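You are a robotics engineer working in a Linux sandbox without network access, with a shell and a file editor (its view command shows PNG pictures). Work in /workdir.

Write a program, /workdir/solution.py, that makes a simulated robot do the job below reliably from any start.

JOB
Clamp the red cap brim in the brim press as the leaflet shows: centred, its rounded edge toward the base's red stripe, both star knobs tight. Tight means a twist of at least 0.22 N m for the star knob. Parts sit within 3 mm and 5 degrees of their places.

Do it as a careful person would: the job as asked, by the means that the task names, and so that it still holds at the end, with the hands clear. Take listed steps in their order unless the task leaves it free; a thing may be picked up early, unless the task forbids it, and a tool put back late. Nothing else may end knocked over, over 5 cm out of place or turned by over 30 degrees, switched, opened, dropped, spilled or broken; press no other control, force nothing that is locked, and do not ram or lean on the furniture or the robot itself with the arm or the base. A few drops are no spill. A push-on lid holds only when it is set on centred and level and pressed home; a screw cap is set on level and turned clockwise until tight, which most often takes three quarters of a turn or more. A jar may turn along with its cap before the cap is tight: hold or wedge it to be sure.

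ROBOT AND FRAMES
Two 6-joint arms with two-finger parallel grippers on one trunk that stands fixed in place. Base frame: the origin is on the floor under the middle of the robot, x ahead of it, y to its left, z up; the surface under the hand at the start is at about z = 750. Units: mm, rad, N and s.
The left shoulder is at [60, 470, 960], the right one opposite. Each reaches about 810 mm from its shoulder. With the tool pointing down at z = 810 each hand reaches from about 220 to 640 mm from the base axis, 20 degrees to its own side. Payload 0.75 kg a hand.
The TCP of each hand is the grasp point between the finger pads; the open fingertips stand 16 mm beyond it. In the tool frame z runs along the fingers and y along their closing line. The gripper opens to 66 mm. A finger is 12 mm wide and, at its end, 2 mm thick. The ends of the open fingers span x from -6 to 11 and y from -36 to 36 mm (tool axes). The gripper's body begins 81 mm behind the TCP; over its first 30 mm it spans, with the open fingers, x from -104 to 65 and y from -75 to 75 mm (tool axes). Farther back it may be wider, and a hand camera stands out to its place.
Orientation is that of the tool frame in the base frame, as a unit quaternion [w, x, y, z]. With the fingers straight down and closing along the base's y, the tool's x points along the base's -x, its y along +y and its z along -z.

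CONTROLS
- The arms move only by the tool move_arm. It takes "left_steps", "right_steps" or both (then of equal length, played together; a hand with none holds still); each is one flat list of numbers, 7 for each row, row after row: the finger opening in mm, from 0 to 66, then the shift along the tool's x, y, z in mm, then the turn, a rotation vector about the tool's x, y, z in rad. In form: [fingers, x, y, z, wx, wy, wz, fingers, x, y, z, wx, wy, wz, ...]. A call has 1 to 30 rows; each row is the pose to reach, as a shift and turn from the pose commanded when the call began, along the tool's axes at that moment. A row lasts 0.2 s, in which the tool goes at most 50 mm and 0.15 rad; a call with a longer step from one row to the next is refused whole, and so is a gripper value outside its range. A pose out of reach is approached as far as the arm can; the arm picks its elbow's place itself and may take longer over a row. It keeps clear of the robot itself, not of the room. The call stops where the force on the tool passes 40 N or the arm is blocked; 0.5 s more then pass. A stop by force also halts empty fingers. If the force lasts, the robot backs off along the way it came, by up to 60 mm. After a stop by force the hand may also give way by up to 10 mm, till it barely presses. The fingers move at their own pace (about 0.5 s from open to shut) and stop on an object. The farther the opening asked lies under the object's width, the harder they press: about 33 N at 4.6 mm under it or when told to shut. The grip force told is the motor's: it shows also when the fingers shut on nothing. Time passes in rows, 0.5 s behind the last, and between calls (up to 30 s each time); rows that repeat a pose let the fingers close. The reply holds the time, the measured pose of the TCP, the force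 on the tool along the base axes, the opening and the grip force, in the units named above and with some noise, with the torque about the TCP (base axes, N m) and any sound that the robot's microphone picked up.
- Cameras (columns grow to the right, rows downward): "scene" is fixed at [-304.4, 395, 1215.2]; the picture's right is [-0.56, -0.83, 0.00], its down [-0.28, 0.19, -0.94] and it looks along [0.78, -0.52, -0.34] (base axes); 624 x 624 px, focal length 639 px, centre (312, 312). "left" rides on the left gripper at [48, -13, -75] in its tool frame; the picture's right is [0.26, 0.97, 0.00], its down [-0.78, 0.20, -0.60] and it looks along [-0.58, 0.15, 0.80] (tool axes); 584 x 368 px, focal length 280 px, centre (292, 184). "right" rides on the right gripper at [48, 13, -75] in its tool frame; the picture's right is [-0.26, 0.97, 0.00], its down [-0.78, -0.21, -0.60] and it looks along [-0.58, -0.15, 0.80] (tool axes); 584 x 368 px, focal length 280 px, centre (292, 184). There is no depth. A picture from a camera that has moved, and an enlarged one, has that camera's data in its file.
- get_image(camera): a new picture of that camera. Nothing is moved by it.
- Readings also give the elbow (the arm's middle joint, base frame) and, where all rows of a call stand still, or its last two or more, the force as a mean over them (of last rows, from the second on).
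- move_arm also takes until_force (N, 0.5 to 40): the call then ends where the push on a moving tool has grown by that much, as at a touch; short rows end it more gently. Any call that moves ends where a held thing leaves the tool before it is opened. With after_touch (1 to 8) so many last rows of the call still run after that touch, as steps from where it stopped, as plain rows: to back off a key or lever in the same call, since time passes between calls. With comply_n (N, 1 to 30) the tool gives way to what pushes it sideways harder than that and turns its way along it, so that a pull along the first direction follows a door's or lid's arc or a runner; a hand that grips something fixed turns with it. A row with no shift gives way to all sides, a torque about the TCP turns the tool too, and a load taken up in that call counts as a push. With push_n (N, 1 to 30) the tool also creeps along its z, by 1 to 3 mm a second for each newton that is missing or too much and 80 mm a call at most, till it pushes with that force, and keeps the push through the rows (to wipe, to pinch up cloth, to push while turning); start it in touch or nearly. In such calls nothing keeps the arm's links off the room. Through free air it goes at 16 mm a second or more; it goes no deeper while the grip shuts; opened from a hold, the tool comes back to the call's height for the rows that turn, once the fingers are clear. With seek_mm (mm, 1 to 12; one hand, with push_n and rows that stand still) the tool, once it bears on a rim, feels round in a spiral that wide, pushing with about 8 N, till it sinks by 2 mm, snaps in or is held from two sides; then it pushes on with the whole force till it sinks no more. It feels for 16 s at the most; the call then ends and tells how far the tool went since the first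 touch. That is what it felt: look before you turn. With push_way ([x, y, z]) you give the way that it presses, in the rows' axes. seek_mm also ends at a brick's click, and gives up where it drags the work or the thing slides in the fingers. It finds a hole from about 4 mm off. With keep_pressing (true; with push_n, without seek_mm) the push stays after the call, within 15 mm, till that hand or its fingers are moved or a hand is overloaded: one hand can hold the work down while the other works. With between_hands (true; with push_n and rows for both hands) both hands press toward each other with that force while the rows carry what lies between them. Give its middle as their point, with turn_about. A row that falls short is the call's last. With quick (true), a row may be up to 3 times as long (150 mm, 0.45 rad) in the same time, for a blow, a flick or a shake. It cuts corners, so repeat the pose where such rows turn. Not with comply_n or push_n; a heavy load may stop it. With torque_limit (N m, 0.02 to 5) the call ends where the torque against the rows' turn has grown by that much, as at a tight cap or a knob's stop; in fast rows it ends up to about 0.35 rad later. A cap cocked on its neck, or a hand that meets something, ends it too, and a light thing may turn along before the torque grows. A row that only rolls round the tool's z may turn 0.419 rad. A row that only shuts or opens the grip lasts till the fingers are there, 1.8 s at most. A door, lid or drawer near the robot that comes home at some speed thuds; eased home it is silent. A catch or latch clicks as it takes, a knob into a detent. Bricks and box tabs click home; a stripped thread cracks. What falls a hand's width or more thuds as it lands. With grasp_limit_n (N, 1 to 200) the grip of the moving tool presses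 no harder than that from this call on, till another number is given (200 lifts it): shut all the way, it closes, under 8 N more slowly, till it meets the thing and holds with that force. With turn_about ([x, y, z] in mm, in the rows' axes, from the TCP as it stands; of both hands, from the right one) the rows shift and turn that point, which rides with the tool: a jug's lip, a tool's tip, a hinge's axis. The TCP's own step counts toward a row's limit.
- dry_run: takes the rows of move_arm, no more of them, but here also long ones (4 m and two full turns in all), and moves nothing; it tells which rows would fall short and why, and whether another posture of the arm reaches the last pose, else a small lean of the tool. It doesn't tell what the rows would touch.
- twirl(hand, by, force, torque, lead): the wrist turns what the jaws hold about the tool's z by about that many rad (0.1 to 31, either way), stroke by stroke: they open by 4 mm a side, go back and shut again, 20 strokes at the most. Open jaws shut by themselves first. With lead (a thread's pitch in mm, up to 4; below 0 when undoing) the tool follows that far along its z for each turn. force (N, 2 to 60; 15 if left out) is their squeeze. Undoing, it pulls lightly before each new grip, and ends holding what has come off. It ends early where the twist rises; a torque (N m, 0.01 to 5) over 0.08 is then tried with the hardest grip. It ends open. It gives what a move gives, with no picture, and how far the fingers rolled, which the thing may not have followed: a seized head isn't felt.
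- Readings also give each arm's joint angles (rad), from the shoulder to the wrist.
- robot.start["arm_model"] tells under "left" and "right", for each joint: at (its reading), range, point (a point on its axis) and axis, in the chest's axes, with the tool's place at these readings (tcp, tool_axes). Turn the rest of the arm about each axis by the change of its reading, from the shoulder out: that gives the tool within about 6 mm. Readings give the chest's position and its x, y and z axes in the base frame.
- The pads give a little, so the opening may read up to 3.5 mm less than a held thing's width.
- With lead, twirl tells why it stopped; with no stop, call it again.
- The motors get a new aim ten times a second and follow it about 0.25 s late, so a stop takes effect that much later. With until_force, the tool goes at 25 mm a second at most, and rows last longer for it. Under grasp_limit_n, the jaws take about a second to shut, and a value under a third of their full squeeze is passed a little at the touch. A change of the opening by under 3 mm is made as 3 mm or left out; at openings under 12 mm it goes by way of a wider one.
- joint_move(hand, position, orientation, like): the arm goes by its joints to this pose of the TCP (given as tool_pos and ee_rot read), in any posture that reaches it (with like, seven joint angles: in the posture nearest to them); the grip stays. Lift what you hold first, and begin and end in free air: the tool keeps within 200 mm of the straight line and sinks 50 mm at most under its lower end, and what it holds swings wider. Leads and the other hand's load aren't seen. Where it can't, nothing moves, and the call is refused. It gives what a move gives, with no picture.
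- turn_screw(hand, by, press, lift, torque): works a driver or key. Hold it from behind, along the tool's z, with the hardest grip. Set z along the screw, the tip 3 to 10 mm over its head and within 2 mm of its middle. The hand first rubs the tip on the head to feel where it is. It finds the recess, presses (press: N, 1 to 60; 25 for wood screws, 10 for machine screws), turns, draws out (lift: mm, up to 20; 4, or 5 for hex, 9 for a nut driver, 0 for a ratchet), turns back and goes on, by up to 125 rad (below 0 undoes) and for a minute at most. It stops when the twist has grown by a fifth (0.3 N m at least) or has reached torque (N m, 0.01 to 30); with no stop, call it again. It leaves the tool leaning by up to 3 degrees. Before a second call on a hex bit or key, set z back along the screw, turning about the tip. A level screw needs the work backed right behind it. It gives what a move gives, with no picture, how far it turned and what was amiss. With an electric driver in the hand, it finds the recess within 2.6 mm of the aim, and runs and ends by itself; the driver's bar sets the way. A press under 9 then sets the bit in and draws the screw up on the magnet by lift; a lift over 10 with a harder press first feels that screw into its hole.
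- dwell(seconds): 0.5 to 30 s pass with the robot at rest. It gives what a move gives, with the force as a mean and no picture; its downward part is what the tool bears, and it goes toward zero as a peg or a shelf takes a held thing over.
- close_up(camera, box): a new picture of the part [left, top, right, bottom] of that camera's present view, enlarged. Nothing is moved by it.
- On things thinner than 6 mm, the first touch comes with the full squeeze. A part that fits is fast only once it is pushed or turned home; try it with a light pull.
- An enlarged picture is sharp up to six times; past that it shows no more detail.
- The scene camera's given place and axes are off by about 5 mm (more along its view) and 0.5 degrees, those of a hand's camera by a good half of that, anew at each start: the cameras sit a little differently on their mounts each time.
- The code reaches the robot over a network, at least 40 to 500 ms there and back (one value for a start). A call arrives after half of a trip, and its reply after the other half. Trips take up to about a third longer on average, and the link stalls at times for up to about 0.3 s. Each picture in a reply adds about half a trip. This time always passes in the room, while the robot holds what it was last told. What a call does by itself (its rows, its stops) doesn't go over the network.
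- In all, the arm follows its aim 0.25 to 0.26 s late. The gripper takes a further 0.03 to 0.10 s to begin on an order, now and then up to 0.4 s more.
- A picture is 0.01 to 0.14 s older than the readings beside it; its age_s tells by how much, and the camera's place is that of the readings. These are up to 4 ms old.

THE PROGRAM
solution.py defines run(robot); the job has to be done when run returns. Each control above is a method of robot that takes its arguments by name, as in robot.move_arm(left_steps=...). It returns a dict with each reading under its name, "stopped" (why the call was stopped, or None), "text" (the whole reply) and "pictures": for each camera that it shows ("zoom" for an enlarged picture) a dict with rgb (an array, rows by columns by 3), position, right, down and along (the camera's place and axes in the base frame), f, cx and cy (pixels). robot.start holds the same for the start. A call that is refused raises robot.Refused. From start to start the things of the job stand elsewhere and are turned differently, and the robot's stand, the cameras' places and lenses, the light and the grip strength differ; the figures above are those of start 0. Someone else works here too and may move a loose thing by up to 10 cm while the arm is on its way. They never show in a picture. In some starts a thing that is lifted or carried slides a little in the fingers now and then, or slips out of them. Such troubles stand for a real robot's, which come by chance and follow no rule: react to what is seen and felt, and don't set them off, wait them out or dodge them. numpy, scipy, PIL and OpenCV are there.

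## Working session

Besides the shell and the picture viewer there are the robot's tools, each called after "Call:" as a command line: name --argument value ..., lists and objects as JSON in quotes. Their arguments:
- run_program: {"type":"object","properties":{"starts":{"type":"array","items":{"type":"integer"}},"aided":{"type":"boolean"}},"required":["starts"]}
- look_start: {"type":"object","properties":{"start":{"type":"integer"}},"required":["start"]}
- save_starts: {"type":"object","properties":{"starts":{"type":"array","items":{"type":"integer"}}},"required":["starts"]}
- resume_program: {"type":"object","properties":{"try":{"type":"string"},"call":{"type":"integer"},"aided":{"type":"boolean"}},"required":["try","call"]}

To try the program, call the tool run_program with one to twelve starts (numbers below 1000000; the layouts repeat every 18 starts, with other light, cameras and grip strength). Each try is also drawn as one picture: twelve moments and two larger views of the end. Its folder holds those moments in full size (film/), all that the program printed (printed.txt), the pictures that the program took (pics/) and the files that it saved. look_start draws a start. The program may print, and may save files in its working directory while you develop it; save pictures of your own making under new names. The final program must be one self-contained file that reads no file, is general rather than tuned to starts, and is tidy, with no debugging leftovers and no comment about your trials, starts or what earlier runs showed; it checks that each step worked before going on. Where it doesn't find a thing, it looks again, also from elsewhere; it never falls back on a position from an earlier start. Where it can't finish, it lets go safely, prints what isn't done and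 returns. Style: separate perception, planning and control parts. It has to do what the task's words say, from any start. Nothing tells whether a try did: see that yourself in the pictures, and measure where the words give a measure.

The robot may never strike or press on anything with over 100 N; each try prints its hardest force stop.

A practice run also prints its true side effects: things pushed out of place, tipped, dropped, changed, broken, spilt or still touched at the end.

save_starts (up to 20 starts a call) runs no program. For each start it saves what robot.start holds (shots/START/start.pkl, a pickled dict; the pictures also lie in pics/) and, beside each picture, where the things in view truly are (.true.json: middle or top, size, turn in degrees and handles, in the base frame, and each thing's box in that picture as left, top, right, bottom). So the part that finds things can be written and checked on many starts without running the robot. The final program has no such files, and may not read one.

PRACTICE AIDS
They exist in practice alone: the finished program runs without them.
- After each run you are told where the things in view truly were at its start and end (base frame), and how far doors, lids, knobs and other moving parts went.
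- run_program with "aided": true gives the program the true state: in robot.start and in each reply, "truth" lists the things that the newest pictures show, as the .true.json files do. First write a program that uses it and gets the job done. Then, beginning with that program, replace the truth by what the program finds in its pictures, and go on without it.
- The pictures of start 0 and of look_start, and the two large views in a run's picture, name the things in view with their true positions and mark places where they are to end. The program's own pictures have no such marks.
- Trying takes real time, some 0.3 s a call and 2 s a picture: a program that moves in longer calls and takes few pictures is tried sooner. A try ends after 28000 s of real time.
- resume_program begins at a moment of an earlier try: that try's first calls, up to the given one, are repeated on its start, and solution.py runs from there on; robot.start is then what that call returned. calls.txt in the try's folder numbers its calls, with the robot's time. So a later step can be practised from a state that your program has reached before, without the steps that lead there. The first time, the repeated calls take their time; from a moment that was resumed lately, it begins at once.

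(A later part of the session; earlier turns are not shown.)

```bash
cd /workdir && ls -la . src dev runs && wc -l src/*.py
```

```text
.:
total 112
drwxr-xr-x  9 agent agent  4096 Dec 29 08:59 .
drwxr-xr-x 22 root  root   4096 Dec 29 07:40 ..
-rw-r--r--  1 agent agent   404 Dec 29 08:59 build.py
drwxr-xr-x  3 agent agent  4096 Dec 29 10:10 dev
-rw-r--r--  1 agent agent   525 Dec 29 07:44 mont.py
drwxr-xr-x  2 agent agent  4096 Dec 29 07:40 pics
drwxr-xr-x 40 agent agent  4096 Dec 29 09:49 runs
drwxr-xr-x 20 agent agent  4096 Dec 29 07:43 shots
-rw-r--r--  1 agent agent 61946 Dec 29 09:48 solution.py
drwxr-xr-x  2 agent agent  4096 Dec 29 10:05 src
drwxr-xr-x  3 agent agent  4096 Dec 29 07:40 start0
drwxr-xr-x  2 agent agent  4096 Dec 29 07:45 v

dev:
total 8012
drwxr-xr-x 3 agent agent    4096 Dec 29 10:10 .
drwxr-xr-x 9 agent agent    4096 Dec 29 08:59 ..
-rw-r--r-- 1 agent agent    1792 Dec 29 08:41 G.json
drwxr-xr-x 2 agent agent    4096 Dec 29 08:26 __pycache__
-rw-r--r-- 1 agent agent     789 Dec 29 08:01 an1.py
-rw-r--r-- 1 agent agent    3681 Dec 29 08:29 ba.py
-rw-r--r-- 1 agent agent    3101 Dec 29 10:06 cal_0.pkl
-rw-r--r-- 1 agent agent    3101 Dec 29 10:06 cal_1.pkl
-rw-r--r-- 1 agent agent    3101 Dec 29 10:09 cal_10.pkl
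-rw-r--r-- 1 agent agent    3101 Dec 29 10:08 cal_11.pkl
-rw-r--r-- 1 agent agent    3101 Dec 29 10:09 cal_12.pkl
-rw-r--r-- 1 agent agent    3101 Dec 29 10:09 cal_13.pkl
-rw-r--r-- 1 agent agent    3101 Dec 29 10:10 cal_14.pkl
-rw-r--r-- 1 agent agent    3101 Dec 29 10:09 cal_15.pkl
-rw-r--r-- 1 agent agent    3101 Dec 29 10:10 cal_16.pkl
-rw-r--r-- 1 agent agent    3101 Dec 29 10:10 cal_17.pkl
-rw-r--r-- 1 agent agent    3101 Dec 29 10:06 cal_2.pkl
-rw-r--r-- 1 agent agent    3101 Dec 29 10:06 cal_3.pkl
-rw-r--r-- 1 agent agent    3101 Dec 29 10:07 cal_4.pkl
-rw-r--r-- 1 agent agent    3101 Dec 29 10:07 cal_5.pkl
-rw-r--r-- 1 agent agent    3101 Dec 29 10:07 cal_6.pkl
-rw-r--r-- 1 agent agent    3101 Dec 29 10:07 cal_7.pkl
-rw-r--r-- 1 agent agent    3101 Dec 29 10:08 cal_8.pkl
-rw-r--r-- 1 agent agent    3101 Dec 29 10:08 cal_9.pkl
-rw-r--r-- 1 agent agent  451094 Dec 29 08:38 cams.pkl
-rw-r--r-- 1 agent agent 6280117 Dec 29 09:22 colours.pkl
-rw-r--r-- 1 agent agent    2530 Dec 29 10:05 dv.py
-rw-r--r-- 1 agent agent    5499 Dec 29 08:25 eng.py
-rw-r--r-- 1 agent agent     625 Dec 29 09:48 f1.py
-rw-r--r-- 1 agent agent     658 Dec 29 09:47 f2.py
-rw-r--r-- 1 agent agent     519 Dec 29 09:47 f3.py
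-rw-r--r-- 1 agent agent     584 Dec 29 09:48 f4.py
-rw-r--r-- 1 agent agent     506 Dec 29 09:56 f5.py
-rw-r--r-- 1 agent agent  130165 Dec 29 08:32 init.pkl
-rw-r--r-- 1 agent agent    4014 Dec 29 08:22 kin.py
-rw-r--r-- 1 agent agent   45907 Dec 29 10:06 known_0.npy
-rw-r--r-- 1 agent agent   45907 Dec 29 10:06 known_1.npy
-rw-r--r-- 1 agent agent   45907 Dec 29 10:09 known_10.npy
-rw-r--r-- 1 agent agent   45907 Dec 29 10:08 known_11.npy
-rw-r--r-- 1 agent agent   45907 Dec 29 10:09 known_12.npy
-rw-r--r-- 1 agent agent   45907 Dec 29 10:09 known_13.npy
-rw-r--r-- 1 agent agent   45907 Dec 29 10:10 known_14.npy
-rw-r--r-- 1 agent agent   45907 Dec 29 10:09 known_15.npy
-rw-r--r-- 1 agent agent   45907 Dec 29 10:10 known_16.npy
-rw-r--r-- 1 agent agent   45907 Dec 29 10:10 known_17.npy
-rw-r--r-- 1 agent agent   45907 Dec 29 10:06 known_2.npy
-rw-r--r-- 1 agent agent   45907 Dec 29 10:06 known_3.npy
-rw-r--r-- 1 agent agent   45907 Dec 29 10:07 known_4.npy
-rw-r--r-- 1 agent agent   45907 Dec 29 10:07 known_5.npy
-rw-r--r-- 1 agent agent   45907 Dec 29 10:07 known_6.npy
-rw-r--r-- 1 agent agent   45907 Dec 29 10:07 known_7.npy
-rw-r--r-- 1 agent agent   45907 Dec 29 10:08 known_8.npy
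-rw-r--r-- 1 agent agent   45907 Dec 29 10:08 known_9.npy
-rw-r--r-- 1 agent agent     671 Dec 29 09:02 log.py
-rw-r--r-- 1 agent agent    1406 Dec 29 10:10 o1.txt
-rw-r--r-- 1 agent agent    1485 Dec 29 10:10 o2.txt
-rw-r--r-- 1 agent agent    3862 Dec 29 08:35 shapes.py
-rw-r--r-- 1 agent agent   85815 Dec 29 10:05 sol.py
-rw-r--r-- 1 agent agent  130361 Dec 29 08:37 state.pkl
-rw-r--r-- 1 agent agent     287 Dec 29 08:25 t1.py
-rw-r--r-- 1 agent agent     869 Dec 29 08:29 t2.py
-rw-r--r-- 1 agent agent    3999 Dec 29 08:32 t3.py
-rw-r--r-- 1 agent agent     382 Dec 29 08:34 t4.py
-rw-r--r-- 1 agent agent     972 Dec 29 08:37 t5.py
-rw-r--r-- 1 agent agent    2859 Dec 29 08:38 t6.py
-rw-r--r-- 1 agent agent    2593 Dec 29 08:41 t7.py
-rw-r--r-- 1 agent agent    1031 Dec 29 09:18 u1.py
-rw-r--r-- 1 agent agent     965 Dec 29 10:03 u10.py
-rw-r--r-- 1 agent agent    2739 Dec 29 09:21 u2.py
-rw-r--r-- 1 agent agent     791 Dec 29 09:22 u3.py
-rw-r--r-- 1 agent agent     866 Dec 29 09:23 u4.py
-rw-r--r-- 1 agent agent    1710 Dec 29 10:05 u5.py
-rw-r--r-- 1 agent agent    1151 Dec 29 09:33 u6.py
-rw-r--r-- 1 agent agent    1255 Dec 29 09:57 u7.py
-rw-r--r-- 1 agent agent     702 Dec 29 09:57 u8.py
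-rw-r--r-- 1 agent agent     606 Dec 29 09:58 u9.py
-rw-r--r-- 1 agent agent    1421 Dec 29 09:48 x_fine.py
-rw-r--r-- 1 agent agent     801 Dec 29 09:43 x_ramp.py
-rw-r--r-- 1 agent agent    2918 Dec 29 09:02 x_survey.py

runs:
total 160
drwxr-xr-x 40 agent agent 4096 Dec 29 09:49 .
drwxr-xr-x  9 agent agent 4096 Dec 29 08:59 ..
drwxr-xr-x  4 agent agent 4096 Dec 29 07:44 002_start0
drwxr-xr-x  3 agent agent 4096 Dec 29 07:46 003_start7
drwxr-xr-x  4 agent agent 4096 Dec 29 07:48 004_start0
drwxr-xr-x  4 agent agent 4096 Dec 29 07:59 005_start12
drwxr-xr-x  4 agent agent 4096 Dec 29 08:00 005_start16
drwxr-xr-x  4 agent agent 4096 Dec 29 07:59 005_start2
drwxr-xr-x  4 agent agent 4096 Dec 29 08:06 006_start10
drwxr-xr-x  4 agent agent 4096 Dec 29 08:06 006_start17
drwxr-xr-x  4 agent agent 4096 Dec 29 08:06 006_start3
drwxr-xr-x  4 agent agent 4096 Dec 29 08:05 006_start7
drwxr-xr-x  4 agent agent 4096 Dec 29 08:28 007_start14
drwxr-xr-x  4 agent agent 4096 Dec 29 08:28 007_start5
drwxr-xr-x  4 agent agent 4096 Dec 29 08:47 008_start1
drwxr-xr-x  4 agent agent 4096 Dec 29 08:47 008_start2
drwxr-xr-x  4 agent agent 4096 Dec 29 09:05 009_start18
drwxr-xr-x  4 agent agent 4096 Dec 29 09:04 009_start19
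drwxr-xr-x  4 agent agent 4096 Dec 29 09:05 009_start20
drwxr-xr-x  4 agent agent 4096 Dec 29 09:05 009_start21
drwxr-xr-x  4 agent agent 4096 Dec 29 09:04 009_start22
drwxr-xr-x  4 agent agent 4096 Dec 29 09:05 009_start23
drwxr-xr-x  4 agent agent 4096 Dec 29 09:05 009_start24
drwxr-xr-x  4 agent agent 4096 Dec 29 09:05 009_start25
drwxr-xr-x  4 agent agent 4096 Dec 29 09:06 009_start26
drwxr-xr-x  4 agent agent 4096 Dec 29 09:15 010_start27
drwxr-xr-x  4 agent agent 4096 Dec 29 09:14 010_start28
drwxr-xr-x  4 agent agent 4096 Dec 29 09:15 010_start29
drwxr-xr-x  4 agent agent 4096 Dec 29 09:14 010_start30
drwxr-xr-x  4 agent agent 4096 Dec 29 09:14 010_start31
drwxr-xr-x  4 agent agent 4096 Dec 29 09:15 010_start32
drwxr-xr-x  4 agent agent 4096 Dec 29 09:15 010_start33
drwxr-xr-x  4 agent agent 4096 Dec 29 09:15 010_start34
drwxr-xr-x  4 agent agent 4096 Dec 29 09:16 010_start35
drwxr-xr-x  4 agent agent 4096 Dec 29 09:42 011_start0
drwxr-xr-x  4 agent agent 4096 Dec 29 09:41 011_start1
drwxr-xr-x  4 agent agent 4096 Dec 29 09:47 012_start2
drwxr-xr-x  4 agent agent 4096 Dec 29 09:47 012_start3
drwxr-xr-x  4 agent agent 4096 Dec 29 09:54 013_start1
drwxr-xr-x  4 agent agent 4096 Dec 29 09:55 013_start4

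src:
total 116
drwxr-xr-x 2 agent agent  4096 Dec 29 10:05 .
drwxr-xr-x 9 agent agent  4096 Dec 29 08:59 ..
-rw-r--r-- 1 agent agent   996 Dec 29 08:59 00_head.py
-rw-r--r-- 1 agent agent  7119 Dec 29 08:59 10_geometry.py
-rw-r--r-- 1 agent agent  6251 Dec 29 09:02 20_shapes.py
-rw-r--r-- 1 agent agent  5673 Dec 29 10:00 25_kinds.py
-rw-r--r-- 1 agent agent  2510 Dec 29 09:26 28_colour.py
-rw-r--r-- 1 agent agent 18419 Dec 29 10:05 30_vision.py
-rw-r--r-- 1 agent agent  9036 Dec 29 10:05 35_world.py
-rw-r--r-- 1 agent agent 13791 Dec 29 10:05 40_eyes.py
-rw-r--r-- 1 agent agent 17907 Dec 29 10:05 50_planning.py
-rw-r--r-- 1 agent agent  4113 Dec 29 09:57 60_control.py
   29 src/00_head.py
  187 src/10_geometry.py
  131 src/20_shapes.py
  102 src/25_kinds.py
   49 src/28_colour.py
  356 src/30_vision.py
  192 src/35_world.py
  254 src/40_eyes.py
  316 src/50_planning.py
   91 src/60_control.py
 1707 total
```

```bash
cd /workdir && cat src/00_head.py src/10_geometry.py src/20_shapes.py src/25_kinds.py
```

```text
"""Clamp the cap brim in the brim press.

The order is the leaflet's: lower mould, brim, two sleeves, upper mould, two washers, two knobs.

  Geometry    rigid motions, the arms' kinematics and the shapes of the things
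  Perception  finds the things in the hand cameras' pictures and calibrates the arms on them
  Planning    chooses grasps, regrasps, camera poses, paths and a place for the base
  Control     moves the arms, closes the loop on the readings, grips and screws
  Job         the steps, each one checked before the next

Units are mm, rad and N. A pose is a 4 x 4 matrix. A twist is a shift and a rotation vector.
"""
import itertools
from dataclasses import dataclass, field
from functools import cached_property

import cv2
import numpy as np
from scipy import ndimage
from scipy.spatial.transform import Rotation

HANDS = ("left", "right")
TABLE = 750.0
X, Y, Z = np.eye(3)


class Trouble(Exception):
    """A step did not work out; the message says what was seen or felt."""


# ======================================================================================
# Geometry: rigid motions
# ======================================================================================

def rot(vector):
    """Rotation matrices of rotation vectors."""
    return Rotation.from_rotvec(np.array(vector, float)).as_matrix()


def rotvec(matrix):
    """Rotation vectors of rotation matrices."""
    return Rotation.from_matrix(np.array(matrix)).as_rotvec()


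def axis_turn(axis, angle):
    """Poses turned by these angles about coordinate axis 0, 1 or 2."""
    angle = np.asarray(angle, float)
    i, j = (axis + 1) % 3, (axis + 2) % 3
    out = np.zeros(angle.shape + (4, 4))
    out[..., axis, axis] = out[..., 3, 3] = 1
    out[..., i, i] = out[..., j, j] = np.cos(angle)
    out[..., j, i] = np.sin(angle)
    out[..., i, j] = -out[..., j, i]
    return out


def turn_x(angle):
    return axis_turn(0, angle)


def turn_y(angle):
    return axis_turn(1, angle)


def turn_z(angle):
    return axis_turn(2, angle)


def pose(rotation, position):
    rotation, position = np.asarray(rotation, float), np.asarray(position, float)
    out = np.zeros(np.broadcast_shapes(rotation.shape[:-2], position.shape[:-1]) + (4, 4))
    out[..., :3, :3], out[..., :3, 3], out[..., 3, 3] = rotation, position, 1
    return out


def shift(x=0.0, y=0.0, z=0.0):
    return pose(np.eye(3), np.stack(np.broadcast_arrays(x, y, z), -1))


def inv(T):
    back = np.swapaxes(T[..., :3, :3], -1, -2)
    return pose(back, -(back @ T[..., :3, 3:])[..., 0])


def carry(T, points):
    """The points (n x 3) as moved by one pose or by each of many."""
    return points @ np.swapaxes(T[..., :3, :3], -1, -2) + T[..., None, :3, 3]


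def nudge(twist):
    twist = np.asarray(twist, float)
    return pose(rot(twist[..., 3:]), twist[..., :3])


def offset(A, B):
    """The twist, in A's axes, that takes pose A to pose B."""
    step = inv(A) @ B
    return np.concatenate([step[..., :3, 3], rotvec(step[..., :3, :3])], -1)


def adjoint(T):
    """Maps a twist in T's own axes to one in its parent's."""
    out = np.kron(np.eye(2), T[:3, :3])
    out[:3, 3:] = np.cross(T[:3, 3], T[:3, :3].T).T
    return out


def square_up(matrix):
    """The rotation nearest to a matrix of rounded numbers."""
    u, _, vt = np.linalg.svd(np.asarray(matrix, float))
    return u @ vt


def norm(vectors):
    return np.linalg.norm(vectors, axis=-1)


def unit(vectors):
    vectors = np.asarray(vectors, float)
    return vectors / np.maximum(norm(vectors), 1e-9)[..., None]


def wrap(angle):
    return (angle + np.pi) % (2 * np.pi) - np.pi


def heading(vector):
    return np.arctan2(vector[..., 1], vector[..., 0])


def tool_down(yaw, lean=0.0):
    """The tool pointing down, its camera facing the heading `yaw`, its fingers leant that way."""
    return turn_z(yaw) @ turn_y(np.pi - np.asarray(lean))


# ======================================================================================
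# Geometry: the arms as their motors read them
# ======================================================================================

class Kinematics:
    """Waist, shoulder, elbow and a spherical wrist; all angles are zero with the arm upright."""

    JOINTS = [0, 1, 3, 4, 5, 6]

    def __init__(self, start, hand):
        model = start["arm_model"][hand]
        points = np.array(model["point"])[self.JOINTS] + np.round(start["chest position"])
        tcp = model["tcp"] + np.round(start["chest position"])
        self.hand = hand
        self.shoulder = points[1]
        self.lengths = norm(np.diff([points[1], points[2], points[4], tcp], axis=0))
        side = np.sign(model["axis"][0][2])
        self.sign = np.array([side, 1, 1, side, 1, side])
        self.start_tool = pose(square_up(np.transpose(model["tool_axes"])), tcp)
        self.zero = self.solve(self.start_tool) - self.sign * np.array(model["at"])[self.JOINTS]
        self.zero[[0, 3, 4, 5]] = 0
        ends = np.array(model["range"])[self.JOINTS].T * self.sign + self.zero
        self.low, self.high = ends.min(0), ends.max(0)

    def links(self, q):
        """The frames after each joint, and last the tool."""
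        q = np.moveaxis(np.asarray(q, float), -1, 0)
        upper, fore, hand = self.lengths
        steps = [shift(*self.shoulder) @ turn_z(q[0]), turn_y(q[1]), shift(z=upper) @ turn_y(q[2]),
                 shift(z=fore) @ turn_z(q[3]), turn_y(q[4]), turn_z(q[5]), shift(z=hand)]
        return list(itertools.accumulate(steps, np.matmul))

    def tool(self, q):
        return self.links(q)[-1]

    def screws(self, q):
        """The joints' twists about the base frame's origin, one a column."""
        links = self.links(q)
        axes = np.array([link[:3, k] for link, k in zip(links, (2, 1, 1, 2, 1, 2))])
        return np.hstack([np.cross([link[:3, 3] for link in links[:6]], axes), axes]).T

    def solve(self, T):
        """Joint angles for tool poses, elbow up and wrist bent down; NaN beyond the reach."""
        upper, fore, hand = self.lengths
        wrist = T[..., :3, 3] - hand * T[..., :3, 2] - self.shoulder
        waist, span = heading(wrist), norm(wrist)
        with np.errstate(invalid="ignore"):
            elbow = np.arccos((span ** 2 - upper ** 2 - fore ** 2) / (2 * upper * fore))
        shoulder = (np.arctan2(norm(wrist[..., :2]), wrist[..., 2])
                    - np.arctan2(fore * np.sin(elbow), upper + fore * np.cos(elbow)))
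        rest = turn_y(-shoulder - elbow) @ turn_z(-waist) @ T
        return np.stack([waist, shoulder, elbow, np.arctan2(rest[..., 1, 2], rest[..., 0, 2]),
                         np.arccos(np.clip(rest[..., 2, 2], -1, 1)),
                         np.arctan2(rest[..., 2, 1], -rest[..., 2, 0])], -1)

    def loads(self, q):
        """The arm's weight about each joint, as a share of the most that joint bears."""
        links = self.links(q)
        at = [link[..., :3, 3] for link in links]
        masses = [(1, 0.8, (at[1] + at[2]) / 2), (2, 0.9, (at[2] + at[4]) / 2),
                  (5, 1.0, at[6] - 120 * links[6][..., :3, 2])]
        out = np.zeros(np.shape(q))
        for joint, axis, most in ((1, 1, 1000), (2, 1, 500), (3, 2, 100), (4, 1, 100)):
            moment = sum(mass * np.cross(place - at[joint], -Z)
                         for link, mass, place in masses if link >= joint)
            out[..., joint] = (moment * links[joint][..., :3, axis]).sum(-1) / most
        return out

    def read(self, reply):
        """Joint angles from a reply, sharpened by the finer reading of the tool's position."""
        q = self.sign * np.array(reply[self.hand + "_joint angles"])[self.JOINTS] + self.zero
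        position = self.tool(q)[:3, 3]
        screws = self.screws(q)
        slope = screws[:3] + np.cross(screws[3:].T, position).T
        miss = reply[self.hand + "_tool_pos"] - position
        return q + slope.T @ np.linalg.solve(slope @ slope.T + 200 ** 2 * np.eye(3), miss)

    def as_read(self, q):
        """Joint angles in the robot's own convention."""
        return np.insert((q - self.zero) * self.sign, 2, 0.0)


# ======================================================================================
# Geometry: the shapes of the things (origin under the middle, long side along x)
# ======================================================================================

class Mesh:
    """A solid made of lofts. A loft is a stack of outlines; a hollow one closes on itself."""

    def __init__(self, *lofts, hollow=()):
        vertices, faces = [], []
        for outlines, looped in [(a, False) for a in lofts] + [(a, True) for a in hollow]:
            outlines = np.asarray(outlines, float)
            index = np.arange(outlines[..., 0].size).reshape(outlines.shape[:2])
            a, d = (index, np.roll(index, -1, 0)) if looped else (index[:-1], index[1:])
            b, c = np.roll(a, -1, 1), np.roll(d, -1, 1)
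            corners = [(a, b, c), (a, c, d)]
            if not looped:
                first, last = index[0], index[-1]
                corners += [(first[0], first[2:], first[1:-1]), (last[0], last[1:-1], last[2:])]
            triangles = np.vstack([np.stack(np.broadcast_arrays(*three), -1).reshape(-1, 3)
                                   for three in corners])
            points = outlines.reshape(-1, 3)
            if np.linalg.det(points[triangles] - points.mean(0)).sum() < 0:
                triangles = triangles[:, ::-1]
            faces.append(triangles + sum(map(len, vertices)))
            vertices.append(points)
        self.vertices, self.faces = np.vstack(vertices), np.vstack(faces)
        self.middle = (self.vertices.min(0) + self.vertices.max(0)) / 2
        self.radius = norm(self.vertices - self.middle).max()
        a, b, c = np.moveaxis(self.vertices[self.faces], 1, 0)
        self.areas, self.normals = norm(np.cross(b - a, c - a)) / 2, unit(np.cross(b - a, c - a))
        sides = np.sort(self.faces[:, [0, 1, 1, 2, 2, 0]].reshape(-1, 2), 1)
        order = np.lexsort(sides.T)
        pairs = (order // 3).reshape(-1, 2)
        bend = (self.normals[pairs[:, 0]] * self.normals[pairs[:, 1]]).sum(1)
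        bent = bend < 0.99999
        self.edges, self.edge_faces = sides[order[::2]][bent], pairs[bent]
        self.creased = bend[bent] < 0.8

    def scatter(self, count):
        """Points spread evenly over the surface, and the normals there."""
        steps = np.arange(count) + 0.5
        face = np.searchsorted(np.cumsum(self.areas), steps / count * self.areas.sum())
        u, v = np.sqrt(steps * 0.7548777 % 1)[:, None], (steps * 0.5698403 % 1)[:, None]
        a, b, c = np.moveaxis(self.vertices[self.faces[face]], 1, 0)
        return a + u * (b - a) + u * v * (c - b), self.normals[face]


def stack(*levels):
    """A loft of rectangles, each given as (z, x from, x to, y from, y to)."""
    return [[(a, c, z), (b, c, z), (b, d, z), (a, d, z)] for z, a, b, c, d in levels]


def block(half_x, half_y, bottom, top, x=0.0, y=0.0):
    return stack(*[(z, x - half_x, x + half_x, y - half_y, y + half_y) for z in (bottom, top)])


def ribbon(x, half_y, bottom, top):
    """A loft along x of upright rectangles."""
    x, y, bottom, top = np.broadcast_arrays(x, half_y, bottom, top)
    return np.stack([np.c_[x, -y, bottom], np.c_[x, y, bottom], np.c_[x, y, top], np.c_[x, -y, top]], 1)


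def lathe(profile, sides=32, x=0.0, y=0.0):
    """A turned loft from (radius, z) pairs; a third number is the height of six lobes."""
    angle = np.arange(sides) * 2 * np.pi / sides
    rings = [(radius + sum(lobes) * np.cos(6 * angle), z) for radius, z, *lobes in profile]
    return [np.c_[x + r * np.cos(angle), y + r * np.sin(angle), np.full(sides, z)] for r, z in rings]


def tube(outer, inner, height, outer_chamfer, inner_chamfer):
    a, b = outer_chamfer, inner_chamfer
    return lathe([(outer - a, 0), (outer, a), (outer, height - a), (outer - a, height),
                  (inner + b, height), (inner, height - b), (inner, b), (inner + b, 0)])


PLATE_TOP, STUD_X, STUD_TOP = 14.0, 112.0, 93.0
BAR_BOTTOM, BAR_TOP = 29.0, 43.0
SLEEVE_LENGTH, WASHER_THICKNESS, KNOB_HEIGHT = 54.0, 3.0, 26.0
BOARD_TOP = 8.0


def base_mesh():
    lofts = [block(135, 42, 0, PLATE_TOP), block(130, 4.5, PLATE_TOP, PLATE_TOP + 0.1, y=-36)]
    for side in (-1, 1):
        lofts += [lathe([(3.8, PLATE_TOP), (3.9, STUD_TOP - 1), (2.9, STUD_TOP)], 20, x=side * STUD_X),
                  block(50, 1.9, PLATE_TOP, PLATE_TOP + 4.5, y=side * 26.8),
                  block(1.9, 16, PLATE_TOP, PLATE_TOP + 4.5, x=side * 83.5)]
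    return Mesh(*lofts)


def lower_mould_mesh():
    x = 95 * np.sin(np.linspace(-1, 1, 25) * np.arcsin(79.6 / 95))
    return Mesh(ribbon(x, 23, 0, np.sqrt(95 ** 2 - x ** 2) - 45))


def upper_mould_mesh():
    x = np.linspace(-69.7, 69.7, 19)
    arch = np.r_[0, np.sqrt(98 ** 2 - x ** 2) - 68.9, 0]
    holes = [lathe([(4.7, BAR_TOP - 0.05), (4.7, BAR_TOP + 0.02)], 20, x=side * STUD_X) for side in (-1, 1)]
    return Mesh(block(130, 20, BAR_BOTTOM, BAR_TOP),
                ribbon(np.r_[-77.2, x, 77.2], 20.05, arch, BAR_BOTTOM + 0.5), *holes)


def brim_mesh():
    """A curved shell; the rounded edge is toward -y and the section at x = 0 is centred."""
    t = np.sin(np.linspace(-1, 1, 41) * np.pi / 2)
    angle = t * np.arcsin(76.2 / 97.7)
    front = 38.7 - 67.8 * np.maximum(1 - np.abs(t) ** 2.52, 0) ** (1 / 2.17)
    back = 29.2 + 9.8 * t ** 2

    def edge(y, radius):
        return np.c_[radius * np.sin(angle), y, radius * np.cos(angle) - 59.9]

    return Mesh(np.stack([edge(front, 95.3), edge(back, 95.3), edge(back, 97.7), edge(front, 97.7)], 1))


def knob_mesh():
    star = lathe([(9.9, 9.5), (17.35, 12.8, 1.5), (17.35, 22.8, 1.5), (16.2, 24, 1.4), (3, KNOB_HEIGHT)], 48)
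    return Mesh(star, hollow=[lathe([(9.4, 0), (9.9, 0.5), (9.9, 9.5), (4.3, 9.5), (4.3, 1), (5.3, 0)], 24)])


def finger_mesh(side, levels, margin=0.0):
    """One finger in the tool's axes with the gripper shut."""
    return Mesh(stack(*[(z + margin * (z > 0), a - margin, b + margin, side * (c - margin), side * (d + margin))
                        for z, a, b, c, d in levels]))


FINGER_TIP = [(16, -1.8, 8.2, -0.1, 1.5), (-36, -20, 18.4, 4.9, 25)]
FINGER_ROOT = [(-36.1, -21, 19, 5, 27), (-42, -27, 23.5, 5.5, 27), (-52, -32, 26, 6.5, 27), (-82, -32, 26, 9, 27)]


WHOLE, HALF, QUARTER = 2 * np.pi, np.pi, np.pi / 2
WIDE_OPEN = 66.0


@dataclass(eq=False)
class Grip:
    """How a kind of thing is held: across its y, at a station on its z, the tool tilted about its y."""
    width: float
    opening: float                       # of the fingers on their way to it
    force: float
    station: float
    depths: dict                         # how far beyond the TCP the station may lie: what that costs
    most_tilt: int                       # degrees
    spins: int                           # the turns about its z that make no difference
    reversible: bool = False             # upside down makes no difference either
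    weight: float = 0.0
    bother: float = 3.0                  # what it costs to put it down and take it up again

    @cached_property
    def holds(self):
        """The tool's poses in the thing's axes, and the cost of each."""
        tilt, depth = np.meshgrid(np.radians(np.arange(-self.most_tilt, self.most_tilt + 1, 7.5)), list(self.depths))
        tilt, depth = tilt.ravel(), depth.ravel()
        poses = shift(z=self.station) @ tool_down(0, tilt) @ shift(-3.0 * (depth > 8), 0, -depth)
        return poses, np.array([self.depths[value] for value in depth])


@dataclass(eq=False)
class Kind:
    """What is known of a kind of thing before it is seen."""
    name: str
    mesh: Mesh
    coats: tuple                         # (materials, the points of the surface that show them)
    rests: tuple = ((0.0, WHOLE),)       # (roll about x, the turn after which it looks the same)
    lifts: tuple = (0.0,)                # heights above a board at which holders offer it
    round: bool = False                  # turns freely about its own z
    trusted: float = -np.inf             # the mesh is exact only above this z
    leans: bool = False                  # may lie aslant over the edge of a board
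    holders: tuple = ()                  # (half x, half y, top, x, y) of the posts that stand on it
    grip: Grip = None

    @cached_property
    def colours(self):
        return tuple(name for colours, _ in self.coats for name in colours)

    @cached_property
    def surface(self):
        return self.mesh.scatter(400)

    @cached_property
    def cloud(self):
        """Points about 2 mm apart on the thing and its holders."""
        meshes = [self.mesh] + [Mesh(block(a, b, 0, top, x, y)) for a, b, top, x, y in self.holders]
        return np.vstack([mesh.scatter(int(mesh.areas.sum() / 3))[0] for mesh in meshes])

    @cached_property
    def twins(self):
        """The motions after which the thing is as good as before."""
        spins = turn_z(np.arange(self.grip.spins) * WHOLE / self.grip.spins)
        flip = shift(z=2 * self.mesh.middle[2]) @ turn_x(HALF)
        return np.vstack([spins, flip @ spins]) if self.grip.reversible else spins

    def middle_at(self, T):
        return carry(T, self.mesh.middle[None])[..., 0, :]

    def resting(self, roll, yaw, x, y, floor):
        """The pose with the middle over (x, y) and the lowest point at the height `floor`."""
        rolled = turn_x(roll) @ shift(*-self.mesh.middle)
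        return shift(x, y, floor - carry(rolled, self.mesh.vertices)[:, 2].min()) @ turn_z(yaw) @ rolled


def all_over(*colours):
    return ((colours, lambda points: np.ones(len(points), bool)),)


BASE = Kind("press base", base_mesh(),
            ((("steel", "black"), lambda p: (p[:, 1] > -30) & (p[:, 2] < PLATE_TOP + 0.05)),
             (("stripe",), lambda p: (np.abs(p[:, 1] + 36) < 3) & (p[:, 2] > PLATE_TOP + 0.05))))
BRIM_BOARD = Kind("brim board", Mesh(block(130, 85, 0, BOARD_TOP)), all_over("board", "mould", "brim"),
                  ((0, HALF),), holders=((18, 45, 50, 55, 0),))
CLAMP_BOARD = Kind("clamp board", Mesh(block(145, 85, 0, BOARD_TOP)), all_over("board", "mould"), ((0, HALF),),
                   holders=tuple((3, 3, 23, x, y) for x in (-20, 70) for y in (5, 60)))
LEAFLET = Kind("leaflet", Mesh(stack((0, -210, 210, -96, -94), (265, -210, 210, 37, 39))), all_over("white"))
LOWER = Kind("lower mould", lower_mould_mesh(), all_over("mould"), ((0, HALF), (QUARTER, WHOLE)), leans=True,
             grip=Grip(46, WIDE_OPEN, 200, 34, {0: 0}, 45, 2, weight=1.6, bother=5))
UPPER = Kind("upper mould", upper_mould_mesh(), all_over("mould"), ((0, HALF), (QUARTER, WHOLE), (HALF, HALF)),
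             leans=True, grip=Grip(40, 60, 200, 36, {9: 0}, 37.5, 2, weight=1.2, bother=9))
BRIM = Kind("brim", brim_mesh(), all_over("brim"), ((0, WHOLE), (HALF, WHOLE)), lifts=(0, 11), leans=True,
            grip=Grip(58, WIDE_OPEN, 5, 36.5, {9: 0}, 45, 1, bother=7))
SLEEVE = Kind("sleeve", Mesh(hollow=[tube(10, 4.4, SLEEVE_LENGTH, 0.5, 1)]), all_over("white", "zinc"),
              ((0, 0), (QUARTER, HALF)), round=True, grip=Grip(20, 40, 200, 44, {5: 0, 11: 0.5}, 135, 24, True))
WASHER = Kind("washer", Mesh(hollow=[tube(12, 4.35, WASHER_THICKNESS, 0.5, 0.5)]), all_over("zinc", "white"),
              ((0, 0),), lifts=(0, 10), round=True,
              grip=Grip(24, 42, 200, 1.5, {12: 0, 15: 2}, 45, 24, True, bother=7))
KNOB = Kind("star knob", knob_mesh(),
            ((("black", "steel"), lambda p: p[:, 2] > 9.6), (("brass",), lambda p: p[:, 2] < 9.4)),
            ((0, WHOLE / 6), (1.0, WHOLE), (QUARTER, WHOLE), (HALF, WHOLE / 6)),
            grip=Grip(35, 56, 200, 18, {6: 0, 11: 0.7, 15: 2}, 180, 24, bother=2))
FINGERS = {side: Kind("finger", finger_mesh(side, FINGER_TIP), all_over("black"), trusted=-28) for side in (1, -1)}
FINGER_HULLS = {side: finger_mesh(side, FINGER_TIP + FINGER_ROOT, 0.7) for side in (1, -1)}
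GRIPPER_BODY = Mesh(stack((-81, -104, 65, -75, 75), (-200, -60, 40, -75, 75)))
```

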